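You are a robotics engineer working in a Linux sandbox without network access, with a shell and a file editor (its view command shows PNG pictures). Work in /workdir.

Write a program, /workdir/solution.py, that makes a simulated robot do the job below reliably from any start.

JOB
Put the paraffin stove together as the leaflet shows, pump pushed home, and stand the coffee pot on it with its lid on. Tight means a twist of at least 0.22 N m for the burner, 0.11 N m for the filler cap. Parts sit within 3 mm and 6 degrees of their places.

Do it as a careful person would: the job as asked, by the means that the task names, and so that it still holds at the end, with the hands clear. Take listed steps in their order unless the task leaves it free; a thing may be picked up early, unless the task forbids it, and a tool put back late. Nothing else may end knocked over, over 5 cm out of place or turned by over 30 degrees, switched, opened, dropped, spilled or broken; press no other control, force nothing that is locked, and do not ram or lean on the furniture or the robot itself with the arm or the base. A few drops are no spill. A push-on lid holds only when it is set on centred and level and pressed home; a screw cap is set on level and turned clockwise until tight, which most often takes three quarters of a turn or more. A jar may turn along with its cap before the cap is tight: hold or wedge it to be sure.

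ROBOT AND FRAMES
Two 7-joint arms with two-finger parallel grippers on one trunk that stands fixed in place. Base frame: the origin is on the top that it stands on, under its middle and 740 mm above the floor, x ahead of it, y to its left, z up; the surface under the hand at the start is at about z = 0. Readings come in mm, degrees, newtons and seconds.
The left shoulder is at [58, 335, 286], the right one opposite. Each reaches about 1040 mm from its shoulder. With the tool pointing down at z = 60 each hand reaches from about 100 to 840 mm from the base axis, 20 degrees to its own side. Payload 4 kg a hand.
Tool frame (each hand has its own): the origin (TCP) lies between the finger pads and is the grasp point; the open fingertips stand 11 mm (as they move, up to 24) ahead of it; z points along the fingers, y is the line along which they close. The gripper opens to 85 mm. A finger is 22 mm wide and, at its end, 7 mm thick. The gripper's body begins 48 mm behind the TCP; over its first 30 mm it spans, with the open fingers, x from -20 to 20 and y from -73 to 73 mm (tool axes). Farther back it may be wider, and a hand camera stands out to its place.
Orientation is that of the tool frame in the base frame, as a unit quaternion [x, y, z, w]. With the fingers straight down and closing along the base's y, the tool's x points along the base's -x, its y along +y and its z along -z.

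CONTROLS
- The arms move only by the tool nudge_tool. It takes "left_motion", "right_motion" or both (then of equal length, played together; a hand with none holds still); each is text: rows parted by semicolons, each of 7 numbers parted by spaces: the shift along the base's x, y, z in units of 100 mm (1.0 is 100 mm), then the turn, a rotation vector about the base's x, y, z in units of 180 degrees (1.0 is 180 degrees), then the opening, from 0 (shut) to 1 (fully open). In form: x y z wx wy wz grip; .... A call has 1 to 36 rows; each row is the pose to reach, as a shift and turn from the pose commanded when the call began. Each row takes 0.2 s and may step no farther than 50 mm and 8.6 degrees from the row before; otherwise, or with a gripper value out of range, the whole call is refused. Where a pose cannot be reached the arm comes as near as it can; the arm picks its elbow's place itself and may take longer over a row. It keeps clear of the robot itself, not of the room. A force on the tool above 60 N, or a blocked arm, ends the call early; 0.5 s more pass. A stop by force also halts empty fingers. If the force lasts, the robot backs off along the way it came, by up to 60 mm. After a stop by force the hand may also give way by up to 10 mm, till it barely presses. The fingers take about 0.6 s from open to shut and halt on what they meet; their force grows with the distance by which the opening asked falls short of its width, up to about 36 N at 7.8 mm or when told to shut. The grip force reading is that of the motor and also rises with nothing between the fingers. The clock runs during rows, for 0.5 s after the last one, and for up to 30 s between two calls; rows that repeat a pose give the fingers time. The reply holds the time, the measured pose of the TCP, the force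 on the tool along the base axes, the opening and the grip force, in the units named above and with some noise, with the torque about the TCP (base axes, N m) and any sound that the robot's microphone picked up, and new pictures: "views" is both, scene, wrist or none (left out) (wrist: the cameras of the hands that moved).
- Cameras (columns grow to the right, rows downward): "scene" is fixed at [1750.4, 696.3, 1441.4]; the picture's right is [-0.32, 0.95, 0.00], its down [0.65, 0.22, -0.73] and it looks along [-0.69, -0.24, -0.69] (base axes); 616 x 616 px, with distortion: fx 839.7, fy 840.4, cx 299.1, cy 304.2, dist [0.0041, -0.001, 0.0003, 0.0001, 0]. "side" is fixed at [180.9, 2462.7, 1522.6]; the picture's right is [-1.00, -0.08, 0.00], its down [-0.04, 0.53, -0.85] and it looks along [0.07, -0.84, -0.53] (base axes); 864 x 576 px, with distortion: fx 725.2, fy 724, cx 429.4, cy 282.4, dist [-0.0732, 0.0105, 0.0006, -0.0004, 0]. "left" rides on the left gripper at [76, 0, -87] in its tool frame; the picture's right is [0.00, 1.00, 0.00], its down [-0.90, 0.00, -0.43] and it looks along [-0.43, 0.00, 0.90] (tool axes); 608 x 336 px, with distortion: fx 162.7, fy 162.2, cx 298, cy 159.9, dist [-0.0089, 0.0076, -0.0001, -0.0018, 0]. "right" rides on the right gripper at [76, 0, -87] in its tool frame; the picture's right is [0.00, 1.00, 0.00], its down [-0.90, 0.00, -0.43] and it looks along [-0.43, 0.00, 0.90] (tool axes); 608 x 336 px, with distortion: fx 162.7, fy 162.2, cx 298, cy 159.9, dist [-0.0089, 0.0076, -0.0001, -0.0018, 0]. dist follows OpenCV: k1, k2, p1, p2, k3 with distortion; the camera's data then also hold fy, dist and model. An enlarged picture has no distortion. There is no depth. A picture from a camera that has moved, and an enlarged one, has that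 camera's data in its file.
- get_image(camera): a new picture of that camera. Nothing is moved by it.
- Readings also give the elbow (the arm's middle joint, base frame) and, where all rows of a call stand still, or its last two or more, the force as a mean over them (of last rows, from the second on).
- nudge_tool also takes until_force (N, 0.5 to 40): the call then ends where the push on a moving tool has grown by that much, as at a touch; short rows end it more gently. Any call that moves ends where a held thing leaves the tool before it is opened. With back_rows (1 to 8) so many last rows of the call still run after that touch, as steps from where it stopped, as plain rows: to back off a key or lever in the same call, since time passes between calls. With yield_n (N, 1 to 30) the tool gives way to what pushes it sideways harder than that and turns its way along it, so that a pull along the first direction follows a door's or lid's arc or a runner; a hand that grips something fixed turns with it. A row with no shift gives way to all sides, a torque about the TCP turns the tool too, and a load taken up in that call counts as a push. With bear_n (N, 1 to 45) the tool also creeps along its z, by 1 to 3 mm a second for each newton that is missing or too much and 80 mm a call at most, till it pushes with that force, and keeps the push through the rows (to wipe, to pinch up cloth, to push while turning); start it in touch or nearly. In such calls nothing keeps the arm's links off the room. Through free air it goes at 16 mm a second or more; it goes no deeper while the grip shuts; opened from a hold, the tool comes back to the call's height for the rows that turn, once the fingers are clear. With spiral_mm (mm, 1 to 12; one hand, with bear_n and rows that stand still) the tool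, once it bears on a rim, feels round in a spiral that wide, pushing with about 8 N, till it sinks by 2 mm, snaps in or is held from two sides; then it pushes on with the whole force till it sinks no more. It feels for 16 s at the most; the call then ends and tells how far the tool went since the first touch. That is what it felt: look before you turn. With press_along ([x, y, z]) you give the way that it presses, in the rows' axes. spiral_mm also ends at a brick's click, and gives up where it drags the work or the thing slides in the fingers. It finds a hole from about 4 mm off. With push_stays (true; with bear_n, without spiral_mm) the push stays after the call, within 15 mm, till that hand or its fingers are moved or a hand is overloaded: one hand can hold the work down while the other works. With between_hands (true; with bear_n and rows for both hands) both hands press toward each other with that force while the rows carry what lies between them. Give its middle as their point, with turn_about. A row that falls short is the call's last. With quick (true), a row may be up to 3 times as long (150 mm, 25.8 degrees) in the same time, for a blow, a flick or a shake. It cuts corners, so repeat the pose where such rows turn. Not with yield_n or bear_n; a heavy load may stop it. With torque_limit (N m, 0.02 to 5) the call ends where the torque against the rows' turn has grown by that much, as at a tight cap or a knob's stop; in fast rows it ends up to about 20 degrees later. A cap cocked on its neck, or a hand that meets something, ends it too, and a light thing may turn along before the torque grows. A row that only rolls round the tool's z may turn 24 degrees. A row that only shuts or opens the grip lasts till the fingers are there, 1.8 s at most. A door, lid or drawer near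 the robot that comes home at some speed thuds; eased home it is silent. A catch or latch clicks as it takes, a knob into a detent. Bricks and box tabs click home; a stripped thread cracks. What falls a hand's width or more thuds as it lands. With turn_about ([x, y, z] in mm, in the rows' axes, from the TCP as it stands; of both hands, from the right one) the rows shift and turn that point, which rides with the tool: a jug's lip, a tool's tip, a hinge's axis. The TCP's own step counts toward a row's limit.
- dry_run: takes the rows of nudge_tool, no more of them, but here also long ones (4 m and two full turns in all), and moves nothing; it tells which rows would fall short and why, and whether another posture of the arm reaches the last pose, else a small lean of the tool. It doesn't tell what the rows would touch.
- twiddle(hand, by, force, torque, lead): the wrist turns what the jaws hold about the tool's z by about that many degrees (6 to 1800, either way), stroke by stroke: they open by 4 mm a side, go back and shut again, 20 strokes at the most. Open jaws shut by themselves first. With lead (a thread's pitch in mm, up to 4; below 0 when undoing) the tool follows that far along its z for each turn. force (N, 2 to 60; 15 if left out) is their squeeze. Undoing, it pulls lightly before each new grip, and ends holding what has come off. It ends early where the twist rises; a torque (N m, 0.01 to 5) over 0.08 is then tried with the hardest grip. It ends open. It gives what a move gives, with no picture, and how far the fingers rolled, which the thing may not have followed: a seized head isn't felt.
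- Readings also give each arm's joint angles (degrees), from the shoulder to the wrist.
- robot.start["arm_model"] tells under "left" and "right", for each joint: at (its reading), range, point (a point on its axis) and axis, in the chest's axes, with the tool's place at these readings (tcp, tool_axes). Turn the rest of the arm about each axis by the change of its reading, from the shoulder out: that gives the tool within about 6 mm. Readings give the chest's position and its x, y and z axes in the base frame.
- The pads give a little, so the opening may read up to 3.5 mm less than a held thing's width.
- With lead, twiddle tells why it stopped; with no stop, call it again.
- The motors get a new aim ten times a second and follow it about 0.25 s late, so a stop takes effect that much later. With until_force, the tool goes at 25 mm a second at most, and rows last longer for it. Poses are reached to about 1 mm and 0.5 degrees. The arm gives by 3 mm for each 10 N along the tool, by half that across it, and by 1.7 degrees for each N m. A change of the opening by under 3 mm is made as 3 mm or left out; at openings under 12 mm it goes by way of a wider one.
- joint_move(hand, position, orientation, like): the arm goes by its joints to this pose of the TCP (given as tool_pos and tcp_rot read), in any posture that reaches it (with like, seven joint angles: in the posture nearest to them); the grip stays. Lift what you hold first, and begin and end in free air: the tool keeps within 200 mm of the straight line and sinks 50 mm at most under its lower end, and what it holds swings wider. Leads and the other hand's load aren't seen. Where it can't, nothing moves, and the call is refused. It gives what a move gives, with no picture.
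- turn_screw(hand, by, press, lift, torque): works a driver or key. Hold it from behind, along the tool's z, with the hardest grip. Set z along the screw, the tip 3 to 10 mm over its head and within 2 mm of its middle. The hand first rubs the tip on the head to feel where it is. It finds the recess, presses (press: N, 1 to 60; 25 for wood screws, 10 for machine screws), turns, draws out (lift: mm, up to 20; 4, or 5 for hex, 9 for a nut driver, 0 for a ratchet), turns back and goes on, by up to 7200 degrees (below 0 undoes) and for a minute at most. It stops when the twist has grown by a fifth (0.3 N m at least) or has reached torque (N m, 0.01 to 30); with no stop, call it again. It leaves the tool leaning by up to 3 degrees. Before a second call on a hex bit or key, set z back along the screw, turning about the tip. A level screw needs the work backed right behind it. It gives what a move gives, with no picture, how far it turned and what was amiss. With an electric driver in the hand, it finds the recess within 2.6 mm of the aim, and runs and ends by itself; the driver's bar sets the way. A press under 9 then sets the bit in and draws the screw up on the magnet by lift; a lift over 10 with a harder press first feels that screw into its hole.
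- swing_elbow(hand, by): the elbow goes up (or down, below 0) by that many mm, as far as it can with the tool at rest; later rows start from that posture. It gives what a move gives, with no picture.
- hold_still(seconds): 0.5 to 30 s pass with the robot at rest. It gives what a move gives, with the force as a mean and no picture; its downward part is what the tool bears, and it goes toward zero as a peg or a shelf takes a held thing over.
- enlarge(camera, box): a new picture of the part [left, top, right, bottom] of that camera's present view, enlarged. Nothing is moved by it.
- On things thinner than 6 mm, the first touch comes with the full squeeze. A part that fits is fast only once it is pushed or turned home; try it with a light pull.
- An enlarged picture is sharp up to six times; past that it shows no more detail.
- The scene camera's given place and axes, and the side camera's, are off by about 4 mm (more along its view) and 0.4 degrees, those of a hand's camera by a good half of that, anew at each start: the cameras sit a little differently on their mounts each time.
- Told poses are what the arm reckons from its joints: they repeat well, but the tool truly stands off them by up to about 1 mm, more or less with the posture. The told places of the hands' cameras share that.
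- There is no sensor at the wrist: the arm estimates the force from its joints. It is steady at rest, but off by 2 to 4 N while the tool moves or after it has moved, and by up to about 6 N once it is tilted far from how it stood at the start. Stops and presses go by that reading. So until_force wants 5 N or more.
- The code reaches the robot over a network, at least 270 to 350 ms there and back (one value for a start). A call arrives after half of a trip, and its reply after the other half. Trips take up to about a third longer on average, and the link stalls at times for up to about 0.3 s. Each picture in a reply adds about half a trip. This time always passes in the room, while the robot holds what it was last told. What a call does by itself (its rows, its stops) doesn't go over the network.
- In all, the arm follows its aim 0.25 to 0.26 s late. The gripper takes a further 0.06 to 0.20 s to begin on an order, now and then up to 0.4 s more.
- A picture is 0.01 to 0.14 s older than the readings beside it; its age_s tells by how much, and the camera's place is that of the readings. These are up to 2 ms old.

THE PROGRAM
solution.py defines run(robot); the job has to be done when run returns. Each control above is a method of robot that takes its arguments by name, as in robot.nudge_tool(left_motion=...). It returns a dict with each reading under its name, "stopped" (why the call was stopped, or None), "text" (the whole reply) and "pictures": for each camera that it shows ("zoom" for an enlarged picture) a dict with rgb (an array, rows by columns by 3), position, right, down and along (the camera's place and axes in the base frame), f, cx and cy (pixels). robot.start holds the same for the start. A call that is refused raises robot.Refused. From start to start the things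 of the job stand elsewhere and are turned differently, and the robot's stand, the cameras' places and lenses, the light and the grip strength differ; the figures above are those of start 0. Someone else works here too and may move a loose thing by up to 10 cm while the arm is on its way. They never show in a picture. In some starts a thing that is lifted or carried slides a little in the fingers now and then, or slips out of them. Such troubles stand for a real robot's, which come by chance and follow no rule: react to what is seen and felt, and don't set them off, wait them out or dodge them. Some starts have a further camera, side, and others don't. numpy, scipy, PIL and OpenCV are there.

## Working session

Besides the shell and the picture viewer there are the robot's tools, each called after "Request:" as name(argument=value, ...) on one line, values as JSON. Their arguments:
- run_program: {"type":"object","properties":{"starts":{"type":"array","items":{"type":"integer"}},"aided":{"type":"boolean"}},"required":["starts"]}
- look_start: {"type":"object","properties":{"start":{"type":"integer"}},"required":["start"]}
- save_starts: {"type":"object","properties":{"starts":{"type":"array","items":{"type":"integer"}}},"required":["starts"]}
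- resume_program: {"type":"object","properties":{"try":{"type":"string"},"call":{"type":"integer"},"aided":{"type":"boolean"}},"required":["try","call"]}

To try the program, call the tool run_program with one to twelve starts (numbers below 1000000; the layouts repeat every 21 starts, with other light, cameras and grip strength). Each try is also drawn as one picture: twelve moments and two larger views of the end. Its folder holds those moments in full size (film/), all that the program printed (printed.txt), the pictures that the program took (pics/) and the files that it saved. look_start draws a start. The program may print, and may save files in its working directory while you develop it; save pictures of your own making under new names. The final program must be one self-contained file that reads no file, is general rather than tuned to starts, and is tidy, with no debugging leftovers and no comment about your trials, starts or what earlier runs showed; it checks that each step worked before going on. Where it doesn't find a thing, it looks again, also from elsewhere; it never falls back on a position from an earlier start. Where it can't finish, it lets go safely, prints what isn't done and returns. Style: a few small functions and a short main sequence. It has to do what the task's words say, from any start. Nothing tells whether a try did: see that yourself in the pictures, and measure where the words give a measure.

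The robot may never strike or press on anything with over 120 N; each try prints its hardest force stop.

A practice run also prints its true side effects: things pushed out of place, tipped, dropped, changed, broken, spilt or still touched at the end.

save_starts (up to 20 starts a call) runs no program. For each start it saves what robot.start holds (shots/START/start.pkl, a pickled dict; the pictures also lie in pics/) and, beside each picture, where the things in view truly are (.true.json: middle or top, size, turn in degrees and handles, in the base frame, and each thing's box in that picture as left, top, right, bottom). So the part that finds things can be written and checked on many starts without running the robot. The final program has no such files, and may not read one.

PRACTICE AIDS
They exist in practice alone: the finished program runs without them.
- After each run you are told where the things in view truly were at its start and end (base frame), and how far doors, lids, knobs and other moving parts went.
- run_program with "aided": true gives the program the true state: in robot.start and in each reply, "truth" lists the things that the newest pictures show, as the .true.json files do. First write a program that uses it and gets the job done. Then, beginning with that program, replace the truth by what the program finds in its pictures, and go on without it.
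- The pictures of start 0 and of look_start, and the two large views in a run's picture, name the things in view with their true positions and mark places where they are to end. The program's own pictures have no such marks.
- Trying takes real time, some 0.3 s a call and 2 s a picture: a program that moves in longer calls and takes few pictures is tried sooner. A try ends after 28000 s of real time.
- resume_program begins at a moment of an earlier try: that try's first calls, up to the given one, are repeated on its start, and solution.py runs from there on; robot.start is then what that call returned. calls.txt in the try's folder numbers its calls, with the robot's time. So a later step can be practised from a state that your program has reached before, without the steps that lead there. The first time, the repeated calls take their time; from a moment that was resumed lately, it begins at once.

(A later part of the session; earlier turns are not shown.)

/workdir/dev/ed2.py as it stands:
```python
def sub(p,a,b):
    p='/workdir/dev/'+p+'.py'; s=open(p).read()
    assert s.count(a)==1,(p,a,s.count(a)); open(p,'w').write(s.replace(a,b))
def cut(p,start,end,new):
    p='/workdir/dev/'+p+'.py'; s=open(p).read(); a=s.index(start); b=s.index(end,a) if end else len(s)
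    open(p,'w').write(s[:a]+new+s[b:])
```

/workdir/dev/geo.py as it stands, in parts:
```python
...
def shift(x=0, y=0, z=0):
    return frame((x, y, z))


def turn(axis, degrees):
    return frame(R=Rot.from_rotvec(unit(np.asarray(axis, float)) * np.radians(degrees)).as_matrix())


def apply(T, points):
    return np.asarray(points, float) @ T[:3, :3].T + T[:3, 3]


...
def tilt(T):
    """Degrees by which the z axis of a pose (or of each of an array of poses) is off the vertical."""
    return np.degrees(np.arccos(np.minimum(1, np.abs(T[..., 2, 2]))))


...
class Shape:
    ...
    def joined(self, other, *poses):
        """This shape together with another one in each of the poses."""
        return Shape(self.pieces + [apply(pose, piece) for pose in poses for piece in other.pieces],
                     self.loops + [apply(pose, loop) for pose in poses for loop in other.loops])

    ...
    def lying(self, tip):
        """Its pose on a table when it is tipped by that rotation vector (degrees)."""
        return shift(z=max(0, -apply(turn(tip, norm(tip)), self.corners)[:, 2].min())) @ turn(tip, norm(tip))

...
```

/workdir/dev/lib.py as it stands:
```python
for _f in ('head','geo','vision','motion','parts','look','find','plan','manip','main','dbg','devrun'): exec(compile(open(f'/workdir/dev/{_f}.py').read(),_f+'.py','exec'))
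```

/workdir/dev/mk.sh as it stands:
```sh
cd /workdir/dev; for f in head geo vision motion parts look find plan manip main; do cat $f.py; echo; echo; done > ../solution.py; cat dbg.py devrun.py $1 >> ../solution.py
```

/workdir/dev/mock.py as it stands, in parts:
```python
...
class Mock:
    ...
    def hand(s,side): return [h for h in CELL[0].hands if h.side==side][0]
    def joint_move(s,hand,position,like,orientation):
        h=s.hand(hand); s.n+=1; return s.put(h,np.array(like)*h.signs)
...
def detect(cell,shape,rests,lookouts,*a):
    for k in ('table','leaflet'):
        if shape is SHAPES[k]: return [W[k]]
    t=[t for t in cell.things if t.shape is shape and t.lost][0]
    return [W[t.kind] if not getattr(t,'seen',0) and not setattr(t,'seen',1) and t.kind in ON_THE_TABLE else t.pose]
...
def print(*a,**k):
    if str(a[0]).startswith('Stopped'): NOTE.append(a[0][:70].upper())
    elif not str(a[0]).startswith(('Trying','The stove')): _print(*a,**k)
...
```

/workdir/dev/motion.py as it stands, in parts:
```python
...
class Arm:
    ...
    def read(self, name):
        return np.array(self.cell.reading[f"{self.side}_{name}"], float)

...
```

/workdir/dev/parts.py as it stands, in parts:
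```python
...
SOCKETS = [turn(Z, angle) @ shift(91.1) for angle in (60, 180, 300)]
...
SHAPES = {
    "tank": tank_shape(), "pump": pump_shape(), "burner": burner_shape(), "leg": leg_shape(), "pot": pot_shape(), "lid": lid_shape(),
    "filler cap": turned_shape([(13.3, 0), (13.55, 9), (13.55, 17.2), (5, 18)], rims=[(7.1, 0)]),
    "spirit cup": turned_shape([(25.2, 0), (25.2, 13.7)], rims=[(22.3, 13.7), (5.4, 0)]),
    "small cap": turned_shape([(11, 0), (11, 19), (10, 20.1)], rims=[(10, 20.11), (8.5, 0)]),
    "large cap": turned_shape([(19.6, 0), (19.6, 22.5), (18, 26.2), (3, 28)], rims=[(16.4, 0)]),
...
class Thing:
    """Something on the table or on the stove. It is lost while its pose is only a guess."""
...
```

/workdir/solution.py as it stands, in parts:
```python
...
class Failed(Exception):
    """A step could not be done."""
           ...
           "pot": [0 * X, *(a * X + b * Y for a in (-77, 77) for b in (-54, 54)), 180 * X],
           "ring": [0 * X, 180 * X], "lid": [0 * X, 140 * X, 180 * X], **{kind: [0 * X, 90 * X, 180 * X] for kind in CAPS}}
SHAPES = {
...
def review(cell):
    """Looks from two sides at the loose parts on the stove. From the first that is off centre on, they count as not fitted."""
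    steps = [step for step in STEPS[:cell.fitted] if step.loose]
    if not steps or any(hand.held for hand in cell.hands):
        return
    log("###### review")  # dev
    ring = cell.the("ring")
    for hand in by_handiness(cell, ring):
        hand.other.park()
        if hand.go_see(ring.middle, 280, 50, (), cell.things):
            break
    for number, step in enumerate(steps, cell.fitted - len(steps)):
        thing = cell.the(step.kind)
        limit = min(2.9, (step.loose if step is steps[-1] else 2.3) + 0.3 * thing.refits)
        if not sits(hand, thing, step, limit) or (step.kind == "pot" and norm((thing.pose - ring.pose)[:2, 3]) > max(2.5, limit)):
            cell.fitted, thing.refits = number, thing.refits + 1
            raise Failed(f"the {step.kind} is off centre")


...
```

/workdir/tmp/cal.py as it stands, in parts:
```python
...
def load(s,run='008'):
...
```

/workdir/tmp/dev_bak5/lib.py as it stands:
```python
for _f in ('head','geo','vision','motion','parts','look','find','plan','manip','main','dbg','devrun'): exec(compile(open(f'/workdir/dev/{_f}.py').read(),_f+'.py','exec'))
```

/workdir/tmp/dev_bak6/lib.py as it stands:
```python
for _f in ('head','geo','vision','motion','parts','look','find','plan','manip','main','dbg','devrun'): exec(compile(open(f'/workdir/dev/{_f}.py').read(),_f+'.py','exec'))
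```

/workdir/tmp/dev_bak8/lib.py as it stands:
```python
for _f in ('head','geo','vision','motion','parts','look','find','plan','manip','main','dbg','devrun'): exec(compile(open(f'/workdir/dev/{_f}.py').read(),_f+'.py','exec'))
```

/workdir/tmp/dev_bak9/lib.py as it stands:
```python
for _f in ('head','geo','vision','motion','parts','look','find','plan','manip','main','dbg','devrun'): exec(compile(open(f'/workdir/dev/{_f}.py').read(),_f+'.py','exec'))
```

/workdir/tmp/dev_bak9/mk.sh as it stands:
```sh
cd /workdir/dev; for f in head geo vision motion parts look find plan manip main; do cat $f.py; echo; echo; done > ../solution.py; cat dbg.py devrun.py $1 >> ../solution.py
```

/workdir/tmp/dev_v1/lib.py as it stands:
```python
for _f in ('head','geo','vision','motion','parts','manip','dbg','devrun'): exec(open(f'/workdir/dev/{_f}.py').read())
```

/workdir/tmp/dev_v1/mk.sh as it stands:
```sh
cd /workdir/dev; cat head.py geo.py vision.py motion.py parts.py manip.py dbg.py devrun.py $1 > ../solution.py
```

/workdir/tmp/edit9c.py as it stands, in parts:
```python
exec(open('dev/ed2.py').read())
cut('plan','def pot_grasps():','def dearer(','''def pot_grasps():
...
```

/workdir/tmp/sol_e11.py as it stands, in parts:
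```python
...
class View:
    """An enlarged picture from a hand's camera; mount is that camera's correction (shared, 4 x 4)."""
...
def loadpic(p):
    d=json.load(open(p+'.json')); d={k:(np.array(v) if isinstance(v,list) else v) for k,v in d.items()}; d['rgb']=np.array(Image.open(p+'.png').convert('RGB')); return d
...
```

```bash
cd /workdir; sed -n 1120,1200p runs/032_start180/log.txt | cut -c1-150; ls tmp/*.py | head -80
```

```text
#766 t=1706.9 joint_move  R p=[486.2, -88.8, 349.9] F=[-0.7, 1.0, -1.1] T=[0.21, -0.27, -0.41] w=85.3 g=0.0 q=[8, 24, 0, 78, -35, 84, -78] 
#767 t=1709.8 joint_move  L p=[448.2, 180.6, 446.3] F=[-1.0, 0.0, 2.0] T=[-0.12, -0.1, 0.04] w=85.3 g=0.0 q=[38, 8, -1, 78, 24, 89, 35] 
#768 t=1712.7 joint_move  L p=[369.2, -31.5, 325.3] F=[-0.1, -0.8, 0.5] T=[0.15, -0.03, 0.15] w=85.3 g=0.0 q=[76, 20, -2, 95, 48, 74, 70] 
#769 t=None enlarge {'camera': 'right', 'box': [216, 59, 377, 149]} 
#770 t=None enlarge {'camera': 'right', 'box': [170, 3, 435, 150]} 
#771 t=None enlarge {'camera': 'left', 'box': [222, 58, 373, 141]} 
#772 t=None enlarge {'camera': 'left', 'box': [127, 0, 463, 185]} 
   located tank 0.38 [464.41  -5.25  -1.33] ypr [-97.   0.  -0.] moved [-1.02  0.79  0.27] ypr [ 0.68 -0.    0.  ] [0.38 0.37 0.36 0.27]
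   located ring 0.10 [464.04  -5.87 175.49] ypr [-95.72   0.1   -0.52] moved [-0.48 -0.51  1.32] ypr [ 2.21  0.1  -0.52] [0.1  0.11 0.11 0.1 ]
== ring off 1.2 (limit 1.7) z -0.5 mm 0.0 deg [ 1.15  0.21 -0.51] ypr [-0.92 -0.    0.  ] world [ 0.1 -1.2 -0.5] base [464.41  -5.25  -1.33] ypr [-97.
!!!! FAILED the ring is off centre
#773 t=1719.6 joint_move  L p=[448.8, 182.3, 446.8] F=[-1.3, -1.6, -0.3] T=[0.17, -0.17, 0.03] w=85.3 g=0.0 q=[39, 8, 1, 78, 24, 89, 35] 
#774 t=1722.3 joint_move  L p=[386.3, 329.7, 594.9] F=[0.1, -1.6, -0.1] T=[0.2, 0.05, 0.15] w=85.3 g=0.1 q=[0, -5, 1, 60, 0, 105, 0] 
#775 t=1725.0 joint_move  R p=[462.0, -1.4, 392.0] F=[-1.0, 0.7, -0.4] T=[0.05, -0.13, -0.26] w=85.3 g=0.0 q=[37, 29, 1, 52, -5, 98, -96] 
#776 t=None enlarge {'camera': 'right', 'box': [173, 38, 421, 175]} 
#777 t=1731.1 joint_move  R p=[437.4, 15.9, 376.3] F=[-0.7, 0.5, -0.3] T=[0.1, -0.15, -0.29] w=85.3 g=0.0 q=[48, 30, -1, 54, 10, 99, -10] 
#778 t=1736.6 joint_move  R p=[416.3, 41.3, 380.8] F=[0.6, 0.5, 0.3] T=[0.08, 0.03, -0.46] w=85.3 g=0.1 q=[59, 32, -2, 55, 25, 100, 77] 
#779 t=None enlarge {'camera': 'right', 'box': [182, 39, 412, 166]} 
#780 t=1739.5 joint_move  R p=[407.3, 8.0, 386.8] F=[-0.4, 0.9, 0.6] T=[0.13, -0.01, -0.38] w=85.3 g=0.0 q=[58, 15, -4, 81, 29, 77, 98] 
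#781 t=1741.7 joint_move  R p=[365.9, -33.6, 366.0] F=[-0.6, 1.7, 1.3] T=[-0.07, 0.07, -0.3] w=85.3 g=0.0 q=[54, -2, -7, 108, 31, 52, 119] 
#782 t=None enlarge {'camera': 'right', 'box': [190, 42, 405, 161]} 
   evidence 1.0 -259 -300
   located ring 0.11 [463.89  -5.16 174.17] ypr [-96.33   0.    -0.  ] moved [-1.16 -0.75  0.  ] ypr [ 1.59  0.   -0.  ] [0.11 0.12 0.12 0.09]
#783 t=1747.5 joint_move  L p=[385.6, 331.0, 594.6] F=[-0.3, -1.9, -0.1] T=[0.24, -0.07, 0.18] w=85.3 g=0.0 q=[0, -5, 1, 60, 0, 105, 0] 
#784 t=1749.6 joint_move  R p=[367.7, -32.8, 500.2] F=[-0.4, 1.8, 0.5] T=[0.11, -0.01, -0.63] w=85.3 g=0.0 q=[53, -3, -7, 84, 24, 74, 133] 
#785 t=1753.1 joint_move  R p=[454.9, -275.5, 528.1] F=[-1.3, 1.3, 0.0] T=[-0.09, -0.07, -0.38] w=85.3 g=0.1 q=[22, -4, 2, 76, 17, 84, 88] 
#786 t=1756.5 joint_move  R p=[385.6, -493.6, 559.7] F=[-1.2, -0.1, 1.3] T=[0.19, -0.12, -0.35] w=85.3 g=0.0 q=[-18, -4, 2, 68, 8, 95, 44] 
#787 t=1759.7 joint_move  R p=[222.8, -612.9, 594.2] F=[-0.5, 0.7, -0.7] T=[0.11, 0.0, -0.31] w=85.3 g=0.1 q=[-53, -5, 6, 60, 1, 105, -1] 
#788 t=1762.5 joint_move  L p=[292.2, 134.3, 478.2] F=[-1.1, -0.3, 1.6] T=[0.05, -0.18, 0.05] w=85.3 g=0.1 q=[20, 1, -20, 74, 0, 105, 0] 
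#789 t=None enlarge {'camera': 'left', 'box': [0, 0, 608, 336]} 
#790 t=None enlarge {'camera': 'left', 'box': [124, 0, 318, 107]} 
#791 t=None enlarge {'camera': 'left', 'box': [124, 107, 318, 215]} 
#792 t=None enlarge {'camera': 'left', 'box': [318, 0, 513, 107]} 
#793 t=None enlarge {'camera': 'left', 'box': [318, 107, 513, 215]} 
#794 t=1767.8 joint_move  L p=[530.6, 203.9, 558.4] F=[-1.6, -1.3, 1.0] T=[0.1, -0.01, 0.26] w=85.3 g=0.1 q=[14, 15, -1, 44, 0, 100, 0] 
#795 t=None enlarge {'camera': 'left', 'box': [0, 0, 608, 336]} 
#796 t=None enlarge {'camera': 'left', 'box': [150, 0, 298, 82]} 
#797 t=None enlarge {'camera': 'left', 'box': [150, 82, 298, 164]} 
#798 t=None enlarge {'camera': 'left', 'box': [150, 164, 298, 245]} 
#799 t=None enlarge {'camera': 'left', 'box': [298, 0, 446, 82]} 
#800 t=None enlarge {'camera': 'left', 'box': [298, 82, 446, 164]} 
#801 t=None enlarge {'camera': 'left', 'box': [298, 164, 446, 245]} 
#802 t=1773.7 joint_move  L p=[384.6, 358.7, 594.7] F=[0.2, -2.0, 1.2] T=[0.46, 0.12, 0.31] w=85.3 g=0.0 q=[-5, -5, 0, 60, 0, 105, 0] 
#803 t=None enlarge {'camera': 'left', 'box': [0, 0, 608, 336]} 
#804 t=None enlarge {'camera': 'left', 'box': [180, 0, 321, 77]} 
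#805 t=None enlarge {'camera': 'left', 'box': [180, 77, 321, 155]} 
#806 t=None enlarge {'camera': 'left', 'box': [180, 155, 321, 233]} 
#807 t=None enlarge {'camera': 'left', 'box': [180, 233, 321, 311]} 
#808 t=None enlarge {'camera': 'left', 'box': [321, 0, 462, 77]} 
#809 t=None enlarge {'camera': 'left', 'box': [321, 77, 462, 155]} 
#810 t=None enlarge {'camera': 'left', 'box': [321, 155, 462, 233]} 
#811 t=1779.2 joint_move  L p=[386.3, 330.0, 594.3] F=[0.2, -0.6, 1.4] T=[0.02, 0.14, 0.04] w=85.3 g=0.1 q=[-3, -5, -2, 60, 0, 105, 0] 
#812 t=1782.3 joint_move  R p=[374.5, -385.4, 534.6] F=[-0.4, -0.1, 0.4] T=[0.06, -0.16, -0.44] w=85.3 g=0.1 q=[-12, -3, -2, 68, 0, 105, 0] 
#813 t=1785.4 joint_move  R p=[292.6, -135.0, 477.9] F=[-1.4, 0.2, 0.1] T=[0.25, -0.13, -0.42] w=85.3 g=0.1 q=[14, 1, -27, 74, 1, 105, 0] 
#814 t=None enlarge {'camera': 'right', 'box': [0, 0, 608, 336]} 
#815 t=None enlarge {'camera': 'right', 'box': [120, 0, 316, 108]} 
#816 t=None enlarge {'camera': 'right', 'box': [120, 108, 316, 216]} 
#817 t=None enlarge {'camera': 'right', 'box': [316, 0, 512, 108]} 
#818 t=None enlarge {'camera': 'right', 'box': [316, 108, 512, 216]} 
#819 t=1790.7 joint_move  R p=[530.3, -203.8, 559.1] F=[-2.8, 0.9, 0.6] T=[-0.04, -0.22, -0.53] w=85.3 g=0.1 q=[14, 15, -1, 45, 0, 100, 0] 
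#820 t=None enlarge {'camera': 'right', 'box': [0, 0, 608, 336]} 
#821 t=None enlarge {'camera': 'right', 'box': [150, 0, 299, 82]} 
#822 t=None enlarge {'camera': 'right', 'box': [150, 82, 299, 163]} 
#823 t=None enlarge {'camera': 'right', 'box': [150, 163, 299, 245]} 
#824 t=None enlarge {'camera': 'right', 'box': [299, 0, 447, 82]} 
#825 t=None enlarge {'camera': 'right', 'box': [299, 82, 447, 163]} 
#826 t=None enlarge {'camera': 'right', 'box': [299, 163, 447, 245]} 
#827 t=1796.5 joint_move  R p=[384.7, -358.7, 594.4] F=[-0.1, 0.5, 0.5] T=[0.11, 0.16, -0.4] w=85.3 g=0.1 q=[-5, -5, 1, 60, 0, 105, 0] 
#828 t=None enlarge {'camera': 'right', 'box': [0, 0, 608, 336]} 
#829 t=None enlarge {'camera': 'right', 'box': [150, 0, 292, 78]} 
#830 t=None enlarge {'camera': 'right', 'box': [150, 78, 292, 156]} 
#831 t=None enlarge {'camera': 'right', 'box': [150, 156, 292, 234]} 
#832 t=None enlarge {'camera': 'right', 'box': [292, 0, 433, 78]} 
#833 t=None enlarge {'camera': 'right', 'box': [292, 78, 433, 156]} 
#834 t=None enlarge {'camera': 'right', 'box': [292, 156, 433, 234]} 
detect ring
   votes [0.08 0.02 0.   0.  ]
detect ring
   votes [0.08 0.02 0.   0.  ]
#835 t=1812.0 joint_move  L p=[387.0, 331.4, 594.9] F=[-0.4, -0.8, 0.8] T=[0.01, 0.03, 0.08] w=85.3 g=0.1 q=[-3, -5, -2, 60, 0, 105, 1] 
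#836 t=1813.1 joint_move  R p=[385.0, -359.8, 594.3] F=[-0.6, 1.2, -0.2] T=[0.07, 0.07, -0.25] w=85.3 g=0.1 q=[-5, -5, 1, 60, 0, 105, 1] 
tmp/b1.py
tmp/b2.py
tmp/c1.py
tmp/c2.py
tmp/c3.py
tmp/c4.py
tmp/c5.py
tmp/cal.py
tmp/caltest.py
tmp/d1.py
tmp/d2.py
tmp/d3.py
tmp/drops.py
tmp/edit1.py
tmp/edit2.py
tmp/edit3.py
tmp/edit4.py
tmp/edit5.py
tmp/edit6.py
tmp/edit7.py
tmp/edit8.py
tmp/edit9.py
tmp/edit9b.py
tmp/edit9c.py
tmp/f2.py
tmp/f3.py
tmp/f4.py
tmp/f5.py
tmp/fk.py
tmp/ft.py
tmp/lay.py
tmp/lay2.py
tmp/legtest.py
tmp/lt2.py
tmp/lt3.py
tmp/m13.py
tmp/mockdrop.py
tmp/mockpot.py
tmp/mockpot2.py
tmp/motion_old.py
tmp/plan_view.py
tmp/q1.py
tmp/q2.py
tmp/rests.py
tmp/room.py
tmp/room2.py
tmp/sol_e11.py
tmp/sway.py
tmp/t.py
tmp/t1.py
tmp/torq.py
tmp/tri.py
tmp/v.py
tmp/v1.py
tmp/v2.py
tmp/v3.py
tmp/w.py
tmp/w1.py
```

```bash
cd /workdir; ls runs/032_start180/pics | sort -n | awk -F_ '{print $1}' | uniq | tr '\n' ' ' | cut -c1-2000 | tail -c 900; grep -n "^table\|mount\|located" runs/032_start180/log.txt | head -5; grep -n "#0 T" runs/032_start180/log.txt | tail -20; cat tmp/w.py | head -30
```

```text
72 675 684 691 694 703 704 705 706 708 709 710 711 716 717 718 719 724 725 726 727 732 735 757 759 761 770 771 772 773 774 776 777 778 779 780 781 782 784 785 786 787 788 789 790 791 795 796 797 798 799 801 802 803 804 805 806 807 809 810 811 812 813 814 815 818 820 823 827 828 829 830 834 837 840 847 848 849 850 851 853 854 855 856 857 858 859 861 862 863 864 865 866 867 868 873 874 875 876 877 879 880 881 882 883 884 885 887 888 889 890 891 892 893 899 900 901 902 903 907 908 909 910 911 913 914 915 916 917 918 919 921 922 923 924 925 926 927 933 934 935 936 937 939 940 941 942 943 944 945 947 948 949 950 951 952 954 959 960 961 962 963 965 966 967 968 969 970 971 973 974 975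 976 977 978 979 986 987 988 989 990 992 993 994 995 996 997 999 1000 1001 1002 1003 1004 1009 1010 1011 1012 1013 1015 1016 1017 1018 1019 1020 1021 1025 1026 1027 1028 1029 1031 1032 1034 1035 1036 1037 1038 104
68:table [486.41  19.59   0.  ] ypr [-0.28  0.    0.  ] leaflet [709.31 333.8    0.  ] ypr [-3.19 -0.    0.  ] wall [  0.     1.   471.99]
93:   mount [-0.23 -0.35 -4.54] ypr [-0.16  0.11 -0.13] tank [462.57  -6.52  -0.  ] ypr [-97.73   0.    -0.  ] 0.63 10
106:   mount [ 0.96 -1.14 -1.39] ypr [0.03 0.03 0.09] tank [463.37  -4.26  -0.  ] ypr [-97.75   0.    -0.  ] 0.63 10
111:   located tank 0.57 [463.64  -4.33  -0.  ] ypr [-97.66   0.    -0.  ] moved [0.72 2.56 0.  ] ypr [ 0.08 -0.   -0.  ] [0.57 0.57 0.51 0.5 ]
116:   located pot 0.41 [962.51 -31.5   -0.  ] ypr [93.23 -0.    0.  ] moved [-0.02 -4.59  0.  ] ypr [-0.53 -0.    0.  ] [0.3  0.41 0.41 0.4 ]
1012:#0 T copper coffee pot 324 -257 264 0 -45
1014:#0 T copper coffee pot 429 -293 184 17 -78
1016:#0 T copper coffee pot 424 -273 162 36 -114
1018:#0 T copper coffee pot 340 -195 246 61 -146
1020:#0 T copper coffee pot 340 -195 154 61 -146
1023:#0 T copper coffee pot 336 -193 138 61 -146
1026:#0 T copper coffee pot 340 -195 153 61 -146
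1029:#0 T copper coffee pot 336 -193 138 61 -146
1031:#0 T copper coffee pot 318 -126 149 61 -146
1033:#0 T copper coffee pot 321 -127 231 61 -146
1035:#0 T stove tank 464 -3 52 0 -96
1036:#0 T pump plunger 685 -231 20 90 0
1037:#0 T large burner cap 548 162 14 0 0
1038:#0 T stove leg 406 -32 102 1 -156
1039:#0 T stove leg 470 58 102 1 84
1040:#0 T stove leg 515 -45 102 1 -36
1041:#0 T pot ring 579 70 39 25 0
1042:#0 T copper coffee pot 571 -277 54 110 63
1043:#0 T pump rest 684 -230 11 0 0
1045:#0 T pot ring 579 70 38 25 0
import sys
exec(open('/workdir/dev/lib.py').read())
run,pt=sys.argv[1],np.array(sys.argv[2].split(','),float); lo,hi=int(sys.argv[3]),int(sys.argv[4])
ims=[]
for f in sorted(glob.glob(f'/workdir/runs/{run}/pics/*_zoom.json')):
    n=int(os.path.basename(f).split('_')[0])
    if not lo<=n<=hi: continue
    v=View(loadpic(f[:-5]),np.eye(4)); p=v.project(pt[None])[0]; d=apply(inv(v.pose),pt)[2]
    if v.within(p,0) and d>0:
        r=int(90*v.f/d); M=np.float32([[1,0,r-p[0]],[0,1,r-p[1]]]); im=cv2.resize(cv2.warpAffine(v.rgb[:,:,::-1],M,(2*r,2*r)),(260,260),interpolation=cv2.INTER_CUBIC)
        cv2.putText(im,f'{n} {v.f/d:.2f}',(3,14),0,.5,(0,255,255)); ims.append(im)
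sheet(ims,'/workdir/tmp/m.png',1600)
```

```bash
cd /workdir; cat > tmp/ringlean.py <<'E'
exec(open('/workdir/dev/lib.py').read())
LOG=sys.stdout
fs=sorted(glob.glob('/workdir/runs/032_start180/pics/*_zoom.json'),key=lambda f:int(os.path.basename(f).split('_')[0]))
groups=[]
for f in fs:
    n=int(os.path.basename(f).split('_')[0]); p=json.load(open(f))['position']
    if groups and norm(np.subtract(groups[-1][0],p))<1: groups[-1][1].append((n,f))
    else: groups.append((p,[(n,f)]))
G=[g for g in groups if len(g[1])>=5 and g[1][0][0]>836]
print([(g[1][0][0],len(g[1])) for g in G])
class C: pass
cell=C(); cell.table=shift(486.41,19.59)@turn(Z,-0.28)
tank=Thing('tank',shift(464.4,-5.2)@turn(Z,-97))
tank.shape=tank.shape.joined(SHAPES['leg'],*[s@shift(z=20) for s in SOCKETS])
cell.things=[tank]
for k in (0,6):
  looks=[[View(loadpic(f[:-5]),np.eye(4)) for n,f in g[1][1:]] for g in G[k:k+6]]
  for tips in ([0,180],[0,180,25,155],[0,180,15,165,35,145]):
    t=time.time(); s=SHAPES['ring']
    P=detect(cell,s,[s.lying(a*X) for a in tips],looks,np.array([464,-5,0]),280)
    print(tips,time.time()-t,[(apply(p,s.middle).round(),tilt(p).round(),p[2,2].round(1)) for p in P[:3]])
E
OMP_NUM_THREADS=1 python3 tmp/ringlean.py
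```

```text
[(847, 5), (853, 7), (861, 8), (873, 5), (879, 7), (887, 7), (899, 5), (907, 5), (913, 7), (921, 7), (933, 5), (939, 7), (947, 7), (959, 5), (965, 7), (973, 7), (986, 5), (992, 6), (999, 6), (1009, 5), (1015, 7), (1025, 5), (1031, 7), (1040, 7)]
   votes [0.13 0.1  0.   0.  ]
[0, 180] 4.751039505004883 [(array([576.,  65.,   5.]), np.float64(0.0), np.float64(-1.0)), (array([576.,  66.,   5.]), np.float64(0.0), np.float64(1.0))]
   votes [1.65 1.5  0.3  0.21]
[0, 180, 25, 155] 14.386265277862549 [(array([578.,  70.,  33.]), np.float64(25.0), np.float64(0.9)), (array([578.,  70.,  32.]), np.float64(25.0), np.float64(-0.9)), (array([573.,  69.,  36.]), np.float64(25.0), np.float64(0.9))]
   votes [1.67 1.48 0.3  0.3 ]
[0, 180, 15, 165, 35, 145] 23.278801918029785 [(array([579.,  69.,  32.]), np.float64(25.0), np.float64(0.9)), (array([578.,  69.,  31.]), np.float64(25.0), np.float64(-0.9)), (array([573.,  66.,  26.]), np.float64(19.0), np.float64(0.9))]
   votes [0.01 0.   0.   0.  ]
[0, 180] 3.6957180500030518 []
   votes [1.6  1.49 0.05 0.02]
[0, 180, 25, 155] 11.756784915924072 [(array([577.,  75.,  37.]), np.float64(25.0), np.float64(0.9)), (array([579.,  69.,  29.]), np.float64(25.0), np.float64(-0.9))]
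   votes [1.24 1.19 0.23 0.2 ]
[0, 180, 15, 165, 35, 145] 20.995051622390747 [(array([579.,  69.,  28.]), np.float64(25.0), np.float64(-0.9)), (array([581.,  70.,  30.]), np.float64(25.0), np.float64(0.9)), (array([575.,  66.,  27.]), np.float64(38.0), np.float64(-0.8))]
```

```bash
cd /workdir; cat > tmp/edit10.py <<'E'
exec(open('dev/ed2.py').read())
sub('parts','''"ring": [0 * X, 180 * X], "lid"''','''"ring": [a * X for a in (0, 180, 22, 158, 42, 138)], "lid"''')
sub('main','''raise Failed(f"the {step.kind} is off centre")''','''raise Failed(f"the {step.kind} is not seen in the middle of its place")''')
E
python3 tmp/edit10.py; sh dev/mk.sh none.py; cat dev/none.py; python3 -c "import ast;ast.parse(open('solution.py').read())"; cp -r dev tmp/dev_bak10
```

```text
(no output)
```

Request:
run_program(starts=[189,190,191,192,193,194,205,206,208])

```text
start 189: the program ran to its end; ended at 3177 s after 1310 calls; force stops 0; side effects: none; picture: runs/033_start189/film.png
truly, at the start (base frame, mm): stove tank middle [403.0, 166.0, 52.0], turned -133.0 degrees; pump plunger middle [76.0, 101.0, 20.0], turned -41.0 degrees; spirit cup middle [248.0, 300.0, 7.0], turned 10.0 degrees; small burner cap middle [189.0, 192.0, 10.0], turned 76.0 degrees; large burner cap middle [145.0, 245.0, 14.0], turned 88.0 degrees; stove leg middle [532.0, 258.0, 99.0], turned 131.0 degrees; stove leg middle [570.0, 290.0, 99.0], turned 131.0 degrees; stove leg middle [608.0, 323.0, 99.0], turned 131.0 degrees; pot ring middle [644.0, 503.0, 5.0], turned 38.0 degrees; copper coffee pot middle [80.0, -123.0, 46.0], turned 43.0 degrees; coffee pot lid middle [257.0, -14.0, 21.0], turned -116.0 degrees; filler cap middle [282.0, 452.0, 9.0], turned -176.0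 degrees; burner middle [537.0, 418.0, 20.0], turned 13.0 degrees; stove leaflet middle [399.0, -204.0, 133.0], turned -139.0 degrees; burner peg middle [382.0, 389.0, 12.0], turned -135.0 degrees; leg stand middle [566.0, 295.0, 23.0], turned -139.0 degrees
truly, at the end (base frame, mm): stove tank middle [404.0, 167.0, 52.0], turned -133.0 degrees; pump plunger middle [351.0, 110.0, 38.0], turned 137.0 degrees; spirit cup middle [403.0, 164.0, 97.0], turned -15.0 degrees; large burner cap middle [402.0, 165.0, 151.0], turned -85.0 degrees; stove leg middle [340.0, 179.0, 102.0], turned 167.0 degrees; stove leg middle [448.0, 212.0, 102.0], turned 47.0 degrees; stove leg middle [422.0, 103.0, 102.0], turned -73.0 degrees; pot ring middle [407.0, 164.0, 181.0], turned 0.0 degrees; copper coffee pot middle [294.0, -92.0, 46.0], turned 124.0 degrees; coffee pot lid middle [220.0, 18.0, 21.0], turned -122.0 degrees; filler cap middle [385.0, 213.0, 87.0], turned 51.0 degrees; burner middle [403.0, 165.0, 122.0], turned 25.0 degrees
Trying again: the burner slipped out of the fingers.
Trying again: the ring slipped out of the fingers.
Trying again: the ring is not seen in the middle of its place.
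Trying again: the ring is not seen in the middle of its place.
Trying again: the ring is not seen in the middle of its place.
Trying again: the ring is not seen in the middle of its place.
Trying again: the ring is not seen in the middle of its place.
Trying again: the pot has slid in the fingers.
Trying again: the ring is not seen in the middle of its place.
Trying again: the pot slipped out of the fingers.
Trying again: the pot slipped out of the fingers.
Trying again: the ring is not seen in the middle of its place.
Stopped: 10 tries failed. Not fitted: ring, pot, lid.

start 190: the program ran to its end; ended at 1747 s after 738 calls; force stops 0; side effects: none; picture: runs/033_start190/film.png
truly, at the start (base frame, mm): stove tank middle [235.0, 149.0, 52.0], turned 179.0 degrees; pump plunger middle [219.0, -72.0, 20.0], turned -16.0 degrees; spirit cup middle [355.0, -134.0, 7.0], turned 160.0 degrees; small burner cap middle [292.0, -38.0, 10.0], turned 137.0 degrees; large burner cap middle [481.0, 29.0, 14.0], turned 154.0 degrees; stove leg middle [466.0, 297.0, 99.0], turned -167.0 degrees; stove leg middle [455.0, 346.0, 99.0], turned -167.0 degrees; stove leg middle [443.0, 394.0, 99.0], turned -167.0 degrees; pot ring middle [202.0, 508.0, 5.0], turned 1.0 degrees; copper coffee pot middle [329.0, -312.0, 46.0], turned 16.0 degrees; coffee pot lid middle [419.0, 137.0, 21.0], turned -71.0 degrees; filler cap middle [420.0, 543.0, 9.0], turned -49.0 degrees; burner middle [340.0, 566.0, 20.0], turned 90.0 degrees; leg stand middle [449.0, 344.0, 23.0], turned -77.0 degrees; pump rest middle [220.0, -71.0, 11.0], turned -107.0 degrees; stove leaflet middle [665.0, -41.0, 133.0], turned -89.0 degrees
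truly, at the end (base frame, mm): stove tank middle [279.0, 81.0, 52.0], turned 0.0 degrees; pump plunger middle [356.0, 81.0, 38.0], turned 90.0 degrees; spirit cup middle [282.0, 81.0, 97.0], turned -72.0 degrees; small burner cap middle [281.0, 81.0, 147.0], turned 177.0 degrees; large burner cap middle [281.0, 81.0, 151.0], turned 16.0 degrees; stove leg middle [314.0, 25.0, 102.0], turned -60.0 degrees; stove leg middle [217.0, 81.0, 102.0], turned 180.0 degrees; stove leg middle [313.0, 137.0, 102.0], turned 60.0 degrees; pot ring middle [281.0, 81.0, 181.0], turned 13.0 degrees; copper coffee pot middle [282.0, 80.0, 232.0], turned 0.0 degrees; coffee pot lid middle [282.0, 80.0, 287.0], turned -96.0 degrees; filler cap middle [257.0, 35.0, 87.0], turned 5.0 degrees; burner middle [281.0, 81.0, 122.0], turned 38.0 degrees
The stove is put together and the pot stands on it with its lid on.

start 191: the program ran to its end; ended at 1914 s after 786 calls; force stops 0; side effects: none; picture: runs/033_start191/film.png
truly, at the start (base frame, mm): stove tank middle [567.0, 167.0, 52.0], turned 159.0 degrees; pump plunger middle [706.0, 330.0, 20.0], turned 156.0 degrees; spirit cup middle [277.0, 362.0, 7.0], turned -116.0 degrees; small burner cap middle [691.0, 517.0, 10.0], turned -154.0 degrees; large burner cap middle [507.0, 357.0, 14.0], turned -104.0 degrees; stove leg middle [294.0, 245.0, 99.0], turned -42.0 degrees; stove leg middle [261.0, 208.0, 99.0], turned -42.0 degrees; stove leg middle [227.0, 170.0, 99.0], turned -42.0 degrees; pot ring middle [195.0, -97.0, 5.0], turned -18.0 degrees; copper coffee pot middle [672.0, 658.0, 46.0], turned 59.0 degrees; coffee pot lid middle [545.0, 491.0, 21.0], turned 120.0 degrees; filler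 cap middle [266.0, 68.0, 9.0], turned -48.0 degrees; burner middle [160.0, 84.0, 20.0], turned -41.0 degrees; stove leaflet middle [360.0, 670.0, 133.0], turned 37.0 degrees; burner peg middle [361.0, 71.0, 12.0], turned 45.0 degrees; leg stand middle [265.0, 204.0, 23.0], turned 48.0 degrees
truly, at the end (base frame, mm): stove tank middle [476.0, 182.0, 52.0], turned 1.0 degrees; pump plunger middle [554.0, 183.0, 38.0], turned 91.0 degrees; spirit cup middle [479.0, 183.0, 97.0], turned -102.0 degrees; small burner cap middle [479.0, 183.0, 147.0], turned -2.0 degrees; large burner cap middle [479.0, 182.0, 151.0], turned -162.0 degrees; stove leg middle [512.0, 127.0, 102.0], turned -59.0 degrees; stove leg middle [415.0, 181.0, 102.0], turned -179.0 degrees; stove leg middle [511.0, 239.0, 102.0], turned 61.0 degrees; pot ring middle [480.0, 183.0, 181.0], turned -18.0 degrees; copper coffee pot middle [480.0, 182.0, 232.0], turned 1.0 degrees; coffee pot lid middle [480.0, 182.0, 287.0], turned -149.0 degrees; filler cap middle [455.0, 136.0, 87.0], turned 153.0 degrees; burner middle [479.0, 182.0, 122.0], turned 141.0 degrees
The stove is put together and the pot stands on it with its lid on.

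start 192: the program ran to its end; ended at 2294 s after 939 calls; force stops 0; side effects: none; picture: runs/033_start192/film.png
truly, at the start (base frame, mm): stove tank middle [405.0, 116.0, 52.0], turned 56.0 degrees; pump plunger middle [571.0, 292.0, 20.0], turned 136.0 degrees; spirit cup middle [605.0, 91.0, 7.0], turned 93.0 degrees; small burner cap middle [418.0, 340.0, 10.0], turned -95.0 degrees; large burner cap middle [297.0, 333.0, 14.0], turned 124.0 degrees; stove leg middle [114.0, 182.0, 99.0], turned -38.0 degrees; stove leg middle [83.0, 143.0, 99.0], turned -38.0 degrees; stove leg middle [52.0, 104.0, 99.0], turned -38.0 degrees; pot ring middle [135.0, -187.0, 5.0], turned -132.0 degrees; copper coffee pot middle [696.0, 487.0, 46.0], turned 7.0 degrees; coffee pot lid middle [448.0, 433.0, 21.0], turned 30.0 degrees; filler cap middle [6.0, 201.0, 9.0], turned -111.0 degrees; burner middle [153.0, -5.0, 20.0], turned -77.0 degrees; stove leaflet middle [270.0, 541.0, 133.0], turned 50.0 degrees; burner peg middle [290.0, 0.0, 12.0], turned 45.0 degrees; leg stand middle [88.0, 140.0, 23.0], turned 52.0 degrees
truly, at the end (base frame, mm): stove tank middle [436.0, 80.0, 52.0], turned 0.0 degrees; pump plunger middle [513.0, 80.0, 38.0], turned -90.0 degrees; spirit cup middle [439.0, 81.0, 97.0], turned 132.0 degrees; small burner cap middle [439.0, 81.0, 147.0], turned -68.0 degrees; large burner cap middle [439.0, 81.0, 151.0], turned 57.0 degrees; stove leg middle [471.0, 24.0, 102.0], turned -60.0 degrees; stove leg middle [374.0, 80.0, 102.0], turned -180.0 degrees; stove leg middle [471.0, 136.0, 102.0], turned 60.0 degrees; pot ring middle [440.0, 79.0, 181.0], turned 101.0 degrees; copper coffee pot middle [439.0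, 79.0, 232.0], turned 0.0 degrees; coffee pot lid middle [439.0, 79.0, 287.0], turned 123.0 degrees; filler cap middle [415.0, 34.0, 87.0], turned -102.0 degrees; burner middle [439.0, 80.0, 122.0], turned -80.0 degrees
Trying again: the burner slipped out of the fingers.
Trying again: the small cap has slid in the fingers.
Trying again: the leg slipped out of the fingers.
The stove is put together and the pot stands on it with its lid on.

start 193: the program ran to its end; ended at 2331 s after 997 calls; force stops 0; side effects: none; picture: runs/033_start193/film.png
truly, at the start (base frame, mm): stove tank middle [509.0, 225.0, 52.0], turned 137.0 degrees; pump plunger middle [628.0, 360.0, 20.0], turned 132.0 degrees; spirit cup middle [202.0, 266.0, 7.0], turned -6.0 degrees; small burner cap middle [763.0, 314.0, 10.0], turned 103.0 degrees; large burner cap middle [618.0, 133.0, 14.0], turned 63.0 degrees; stove leg middle [213.0, 93.0, 99.0], turned -36.0 degrees; stove leg middle [183.0, 52.0, 99.0], turned -36.0 degrees; stove leg middle [154.0, 11.0, 99.0], turned -36.0 degrees; pot ring middle [269.0, -177.0, 5.0], turned -16.0 degrees; copper coffee pot middle [612.0, 560.0, 46.0], turned 88.0 degrees; coffee pot lid middle [375.0, 378.0, 21.0], turned -19.0 degrees; filler cap middle [67.0, 82.0, 9.0], turned 92.0 degrees; burner middle [236.0, -148.0, 30.0], turned 86.0 degrees; burner peg middle [361.0, 71.0, 12.0], turned 45.0 degrees; stove leaflet middle [284.0, 596.0, 133.0], turned 46.0 degrees; leg stand middle [188.0, 49.0, 23.0], turned 54.0 degrees
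truly, at the end (base frame, mm): stove tank middle [415.0, -39.0, 52.0], turned 1.0 degrees; pump plunger middle [494.0, -38.0, 38.0], turned 95.0 degrees; spirit cup middle [418.0, -39.0, 97.0], turned 100.0 degrees; small burner cap middle [418.0, -39.0, 147.0], turned 157.0 degrees; large burner cap middle [418.0, -39.0, 151.0], turned 50.0 degrees; stove leg middle [451.0, -95.0, 102.0], turned -59.0 degrees; stove leg middle [353.0, -41.0, 102.0], turned -179.0 degrees; stove leg middle [450.0, 17.0, 102.0], turned 61.0 degrees; pot ring middle [419.0, -40.0, 181.0], turned -101.0 degrees; copper coffee pot middle [418.0, -40.0, 232.0], turned 2.0 degrees; coffee pot lid middle [419.0, -41.0, 287.0], turned -169.0 degrees; filler cap middle [394.0, -85.0, 87.0], turned 67.0 degrees; burner middle [418.0, -39.0, 122.0], turned -179.0 degrees
Trying again: the left hand missed the burner.
Trying again: the burner is not where it was.
Trying again: the pot is not seen in the middle of its place.
The stove is put together and the pot stands on it with its lid on.

start 194: the program ran to its end; ended at 1918 s after 789 calls; force stops 0; side effects: none; picture: runs/033_start194/film.png
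truly, at the start (base frame, mm): stove tank middle [373.0, 171.0, 52.0], turned -142.0 degrees; pump plunger middle [206.0, 34.0, 20.0], turned -63.0 degrees; spirit cup middle [426.0, 11.0, 7.0], turned 35.0 degrees; small burner cap middle [80.0, 159.0, 10.0], turned 108.0 degrees; large burner cap middle [185.0, 134.0, 14.0], turned -105.0 degrees; stove leg middle [566.0, 199.0, 99.0], turned 130.0 degrees; stove leg middle [604.0, 231.0, 99.0], turned 130.0 degrees; stove leg middle [643.0, 263.0, 99.0], turned 130.0 degrees; pot ring middle [681.0, 469.0, 5.0], turned -111.0 degrees; copper coffee pot middle [86.0, -143.0, 46.0], turned 139.0 degrees; coffee pot lid middle [238.0, -95.0, 21.0], turned 48.0 degrees; filler cap middle [546.0, 60.0, 9.0], turned 98.0 degrees; burner middle [753.0, 361.0, 20.0], turned -121.0 degrees; burner peg middle [417.0, 354.0, 12.0], turned -135.0 degrees; pump rest middle [208.0, 34.0, 11.0], turned -154.0 degrees; stove leaflet middle [443.0, -227.0, 133.0], turned -140.0 degrees
truly, at the end (base frame, mm): stove tank middle [373.0, 172.0, 52.0], turned -143.0 degrees; pump plunger middle [312.0, 125.0, 38.0], turned -53.0 degrees; spirit cup middle [371.0, 170.0, 97.0], turned 43.0 degrees; small burner cap middle [372.0, 171.0, 147.0], turned -157.0 degrees; large burner cap middle [371.0, 170.0, 151.0], turned 163.0 degrees; stove leg middle [312.0, 196.0, 102.0], turned 157.0 degrees; stove leg middle [422.0, 210.0, 102.0], turned 37.0 degrees; stove leg middle [380.0, 107.0, 102.0], turned -83.0 degrees; pot ring middle [372.0, 170.0, 181.0], turned 126.0 degrees; copper coffee pot middle [371.0, 170.0, 232.0], turned -143.0 degrees; coffee pot lid middle [370.0, 171.0, 287.0], turned 175.0 degrees; filler cap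 middle [363.0, 222.0, 87.0], turned -71.0 degrees; burner middle [371.0, 170.0, 122.0], turned -123.0 degrees
Trying again: the large cap doesn't sit in its place.
The stove is put together and the pot stands on it with its lid on.

start 205: the program ran to its end; ended at 1749 s after 742 calls; force stops 0; side effects: none; picture: runs/033_start205/film.png
truly, at the start (base frame, mm): stove tank middle [310.0, 184.0, 52.0], turned -96.0 degrees; pump plunger middle [228.0, -40.0, 20.0], turned -14.0 degrees; spirit cup middle [144.0, 113.0, 7.0], turned -143.0 degrees; small burner cap middle [433.0, 29.0, 10.0], turned -103.0 degrees; large burner cap middle [459.0, 101.0, 14.0], turned 16.0 degrees; stove leg middle [427.0, 352.0, 99.0], turned 179.0 degrees; stove leg middle [427.0, 402.0, 99.0], turned 179.0 degrees; stove leg middle [428.0, 452.0, 99.0], turned 179.0 degrees; pot ring middle [307.0, 653.0, 5.0], turned -126.0 degrees; copper coffee pot middle [283.0, -310.0, 46.0], turned 162.0 degrees; coffee pot lid middle [340.0, -49.0, 21.0], turned 165.0 degrees; filler cap middle [136.0, 241.0, 9.0], turned -93.0 degrees; burner middle [329.0, 473.0, 20.0], turned -86.0 degrees; leg stand middle [421.0, 402.0, 23.0], turned -91.0 degrees; pump rest middle [229.0, -40.0, 11.0], turned -105.0 degrees; burner peg middle [245.0, 345.0, 12.0], turned -90.0 degrees
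truly, at the end (base frame, mm): stove tank middle [482.0, -102.0, 52.0], turned 135.0 degrees; pump plunger middle [428.0, -47.0, 38.0], turned -135.0 degrees; spirit cup middle [481.0, -99.0, 97.0], turned 76.0 degrees; small burner cap middle [433.0, 29.0, 10.0], turned -103.0 degrees; large burner cap middle [459.0, 101.0, 14.0], turned 16.0 degrees; stove leg middle [427.0, 352.0, 99.0], turned 179.0 degrees; stove leg middle [427.0, 402.0, 99.0], turned 179.0 degrees; stove leg middle [428.0, 452.0, 99.0], turned 179.0 degrees; pot ring middle [307.0, 653.0, 5.0], turned -126.0 degrees; copper coffee pot middle [283.0, -310.0, 46.0], turned 162.0 degrees; coffee pot lid middle [340.0, -49.0, 21.0], turned 165.0 degrees; filler cap middle [530.0, -85.0, 87.0], turned -55.0 degrees; burner middle [343.0, 99.0, 29.0], turned 148.0 degrees
Trying again: the right hand missed the burner.
Trying again: the burner is not where it was.
Stopped: not found: burner. Not fitted: burner, small cap, large cap, leg, leg, leg, ring, pot, lid.

start 206: the program ran to its end; ended at 2246 s after 908 calls; force stops 0; side effects: none; picture: runs/033_start206/film.png
truly, at the start (base frame, mm): stove tank middle [171.0, -87.0, 52.0], turned -179.0 degrees; pump plunger middle [176.0, -265.0, 20.0], turned -6.0 degrees; spirit cup middle [443.0, -84.0, 7.0], turned -35.0 degrees; small burner cap middle [443.0, -321.0, 10.0], turned -91.0 degrees; large burner cap middle [271.0, -272.0, 14.0], turned -142.0 degrees; stove leg middle [346.0, 62.0, 99.0], turned 147.0 degrees; stove leg middle [373.0, 104.0, 99.0], turned 147.0 degrees; stove leg middle [400.0, 147.0, 99.0], turned 147.0 degrees; pot ring middle [286.0, 324.0, 5.0], turned 106.0 degrees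; copper coffee pot middle [346.0, -520.0, 46.0], turned 124.0 degrees; coffee pot lid middle [392.0, -209.0, 21.0], turned 153.0 degrees; filler cap middle [204.0, 159.0, 9.0], turned 144.0 degrees; burner middle [412.0, -37.0, 20.0], turned -97.0 degrees; leg stand middle [368.0, 108.0, 23.0], turned -123.0 degrees; stove leaflet middle [618.0, -319.0, 133.0], turned -91.0 degrees
truly, at the end (base frame, mm): stove tank middle [236.0, -55.0, 52.0], turned -45.0 degrees; pump plunger middle [291.0, -109.0, 38.0], turned 45.0 degrees; spirit cup middle [238.0, -57.0, 97.0], turned -153.0 degrees; small burner cap middle [238.0, -57.0, 147.0], turned 97.0 degrees; large burner cap middle [238.0, -56.0, 151.0], turned -51.0 degrees; stove leg middle [222.0, -119.0, 102.0], turned -105.0 degrees; stove leg middle [192.0, -11.0, 102.0], turned 135.0 degrees; stove leg middle [300.0, -40.0, 102.0], turned 15.0 degrees; pot ring middle [237.0, -57.0, 181.0], turned 63.0 degrees; copper coffee pot middle [238.0, -57.0, 232.0], turned -44.0 degrees; coffee pot lid middle [239.0, -58.0, 287.0], turned -57.0 degrees; filler cap middle [189.0, -72.0, 87.0], turned -103.0 degrees; burner middle [238.0, -57.0, 122.0], turned -4.0 degrees
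Trying again: the burner slipped out of the fingers.
Trying again: the right hand found no clear way.
Trying again: the large cap slipped out of the fingers.
Trying again: the ring is not seen in the middle of its place.
The stove is put together and the pot stands on it with its lid on.

start 208: the program ran to its end; ended at 1346 s after 534 calls; force stops 0; side effects: none; picture: runs/033_start208/film.png
truly, at the start (base frame, mm): stove tank middle [316.0, 2.0, 52.0], turned -110.0 degrees; pump plunger middle [221.0, -217.0, 20.0], turned 28.0 degrees; spirit cup middle [504.0, -102.0, 7.0], turned -24.0 degrees; small burner cap middle [432.0, -291.0, 10.0], turned -36.0 degrees; large burner cap middle [512.0, 10.0, 14.0], turned -140.0 degrees; stove leg middle [510.0, 123.0, 99.0], turned 165.0 degrees; stove leg middle [523.0, 172.0, 99.0], turned 165.0 degrees; stove leg middle [535.0, 220.0, 99.0], turned 165.0 degrees; pot ring middle [412.0, 410.0, 5.0], turned -82.0 degrees; copper coffee pot middle [325.0, -483.0, 46.0], turned -106.0 degrees; coffee pot lid middle [388.0, -194.0, 21.0], turned 180.0 degrees; filler cap middle [283.0, 215.0, 9.0], turned -61.0 degrees; burner middle [398.0, 323.0, 25.0], turned -150.0 degrees; leg stand middle [517.0, 173.0, 23.0], turned -105.0 degrees; stove leaflet middle [694.0, -248.0, 133.0], turned -91.0 degrees; burner peg middle [245.0, 145.0, 12.0], turned -90.0 degrees
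truly, at the end (base frame, mm): stove tank middle [315.0, 4.0, 52.0], turned -111.0 degrees; pump plunger middle [287.0, -68.0, 38.0], turned -21.0 degrees; spirit cup middle [313.0, 1.0, 97.0], turned 24.0 degrees; small burner cap middle [432.0, -291.0, 10.0], turned -36.0 degrees; large burner cap middle [512.0, 10.0, 14.0], turned -140.0 degrees; stove leg middle [510.0, 123.0, 99.0], turned 165.0 degrees; stove leg middle [523.0, 172.0, 99.0], turned 165.0 degrees; stove leg middle [535.0, 220.0, 99.0], turned 165.0 degrees; pot ring middle [412.0, 410.0, 5.0], turned -82.0 degrees; copper coffee pot middle [325.0, -483.0, 46.0], turned -106.0 degrees; coffee pot lid middle [388.0, -194.0, 21.0], turned 180.0 degrees; filler cap middle [279.0, 40.0, 87.0], turned 3.0 degrees; burner middle [372.0, -105.0, 20.0], turned 97.0 degrees
Trying again: the burner is not where it was.
Trying again: neither hand can take the burner to its place.
Trying again: neither hand can take the burner to its place.
Trying again: neither hand can take the burner to its place.
Trying again: neither hand can take the burner to its place.
Trying again: neither hand can take the burner to its place.
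Trying again: neither hand can take the burner to its place.
Trying again: neither hand can take the burner to its place.
Trying again: neither hand can take the burner to its place.
Trying again: neither hand can take the burner to its place.
Stopped: 10 tries failed. Not fitted: burner, small cap, large cap, leg, leg, leg, ring, pot, lid.
```

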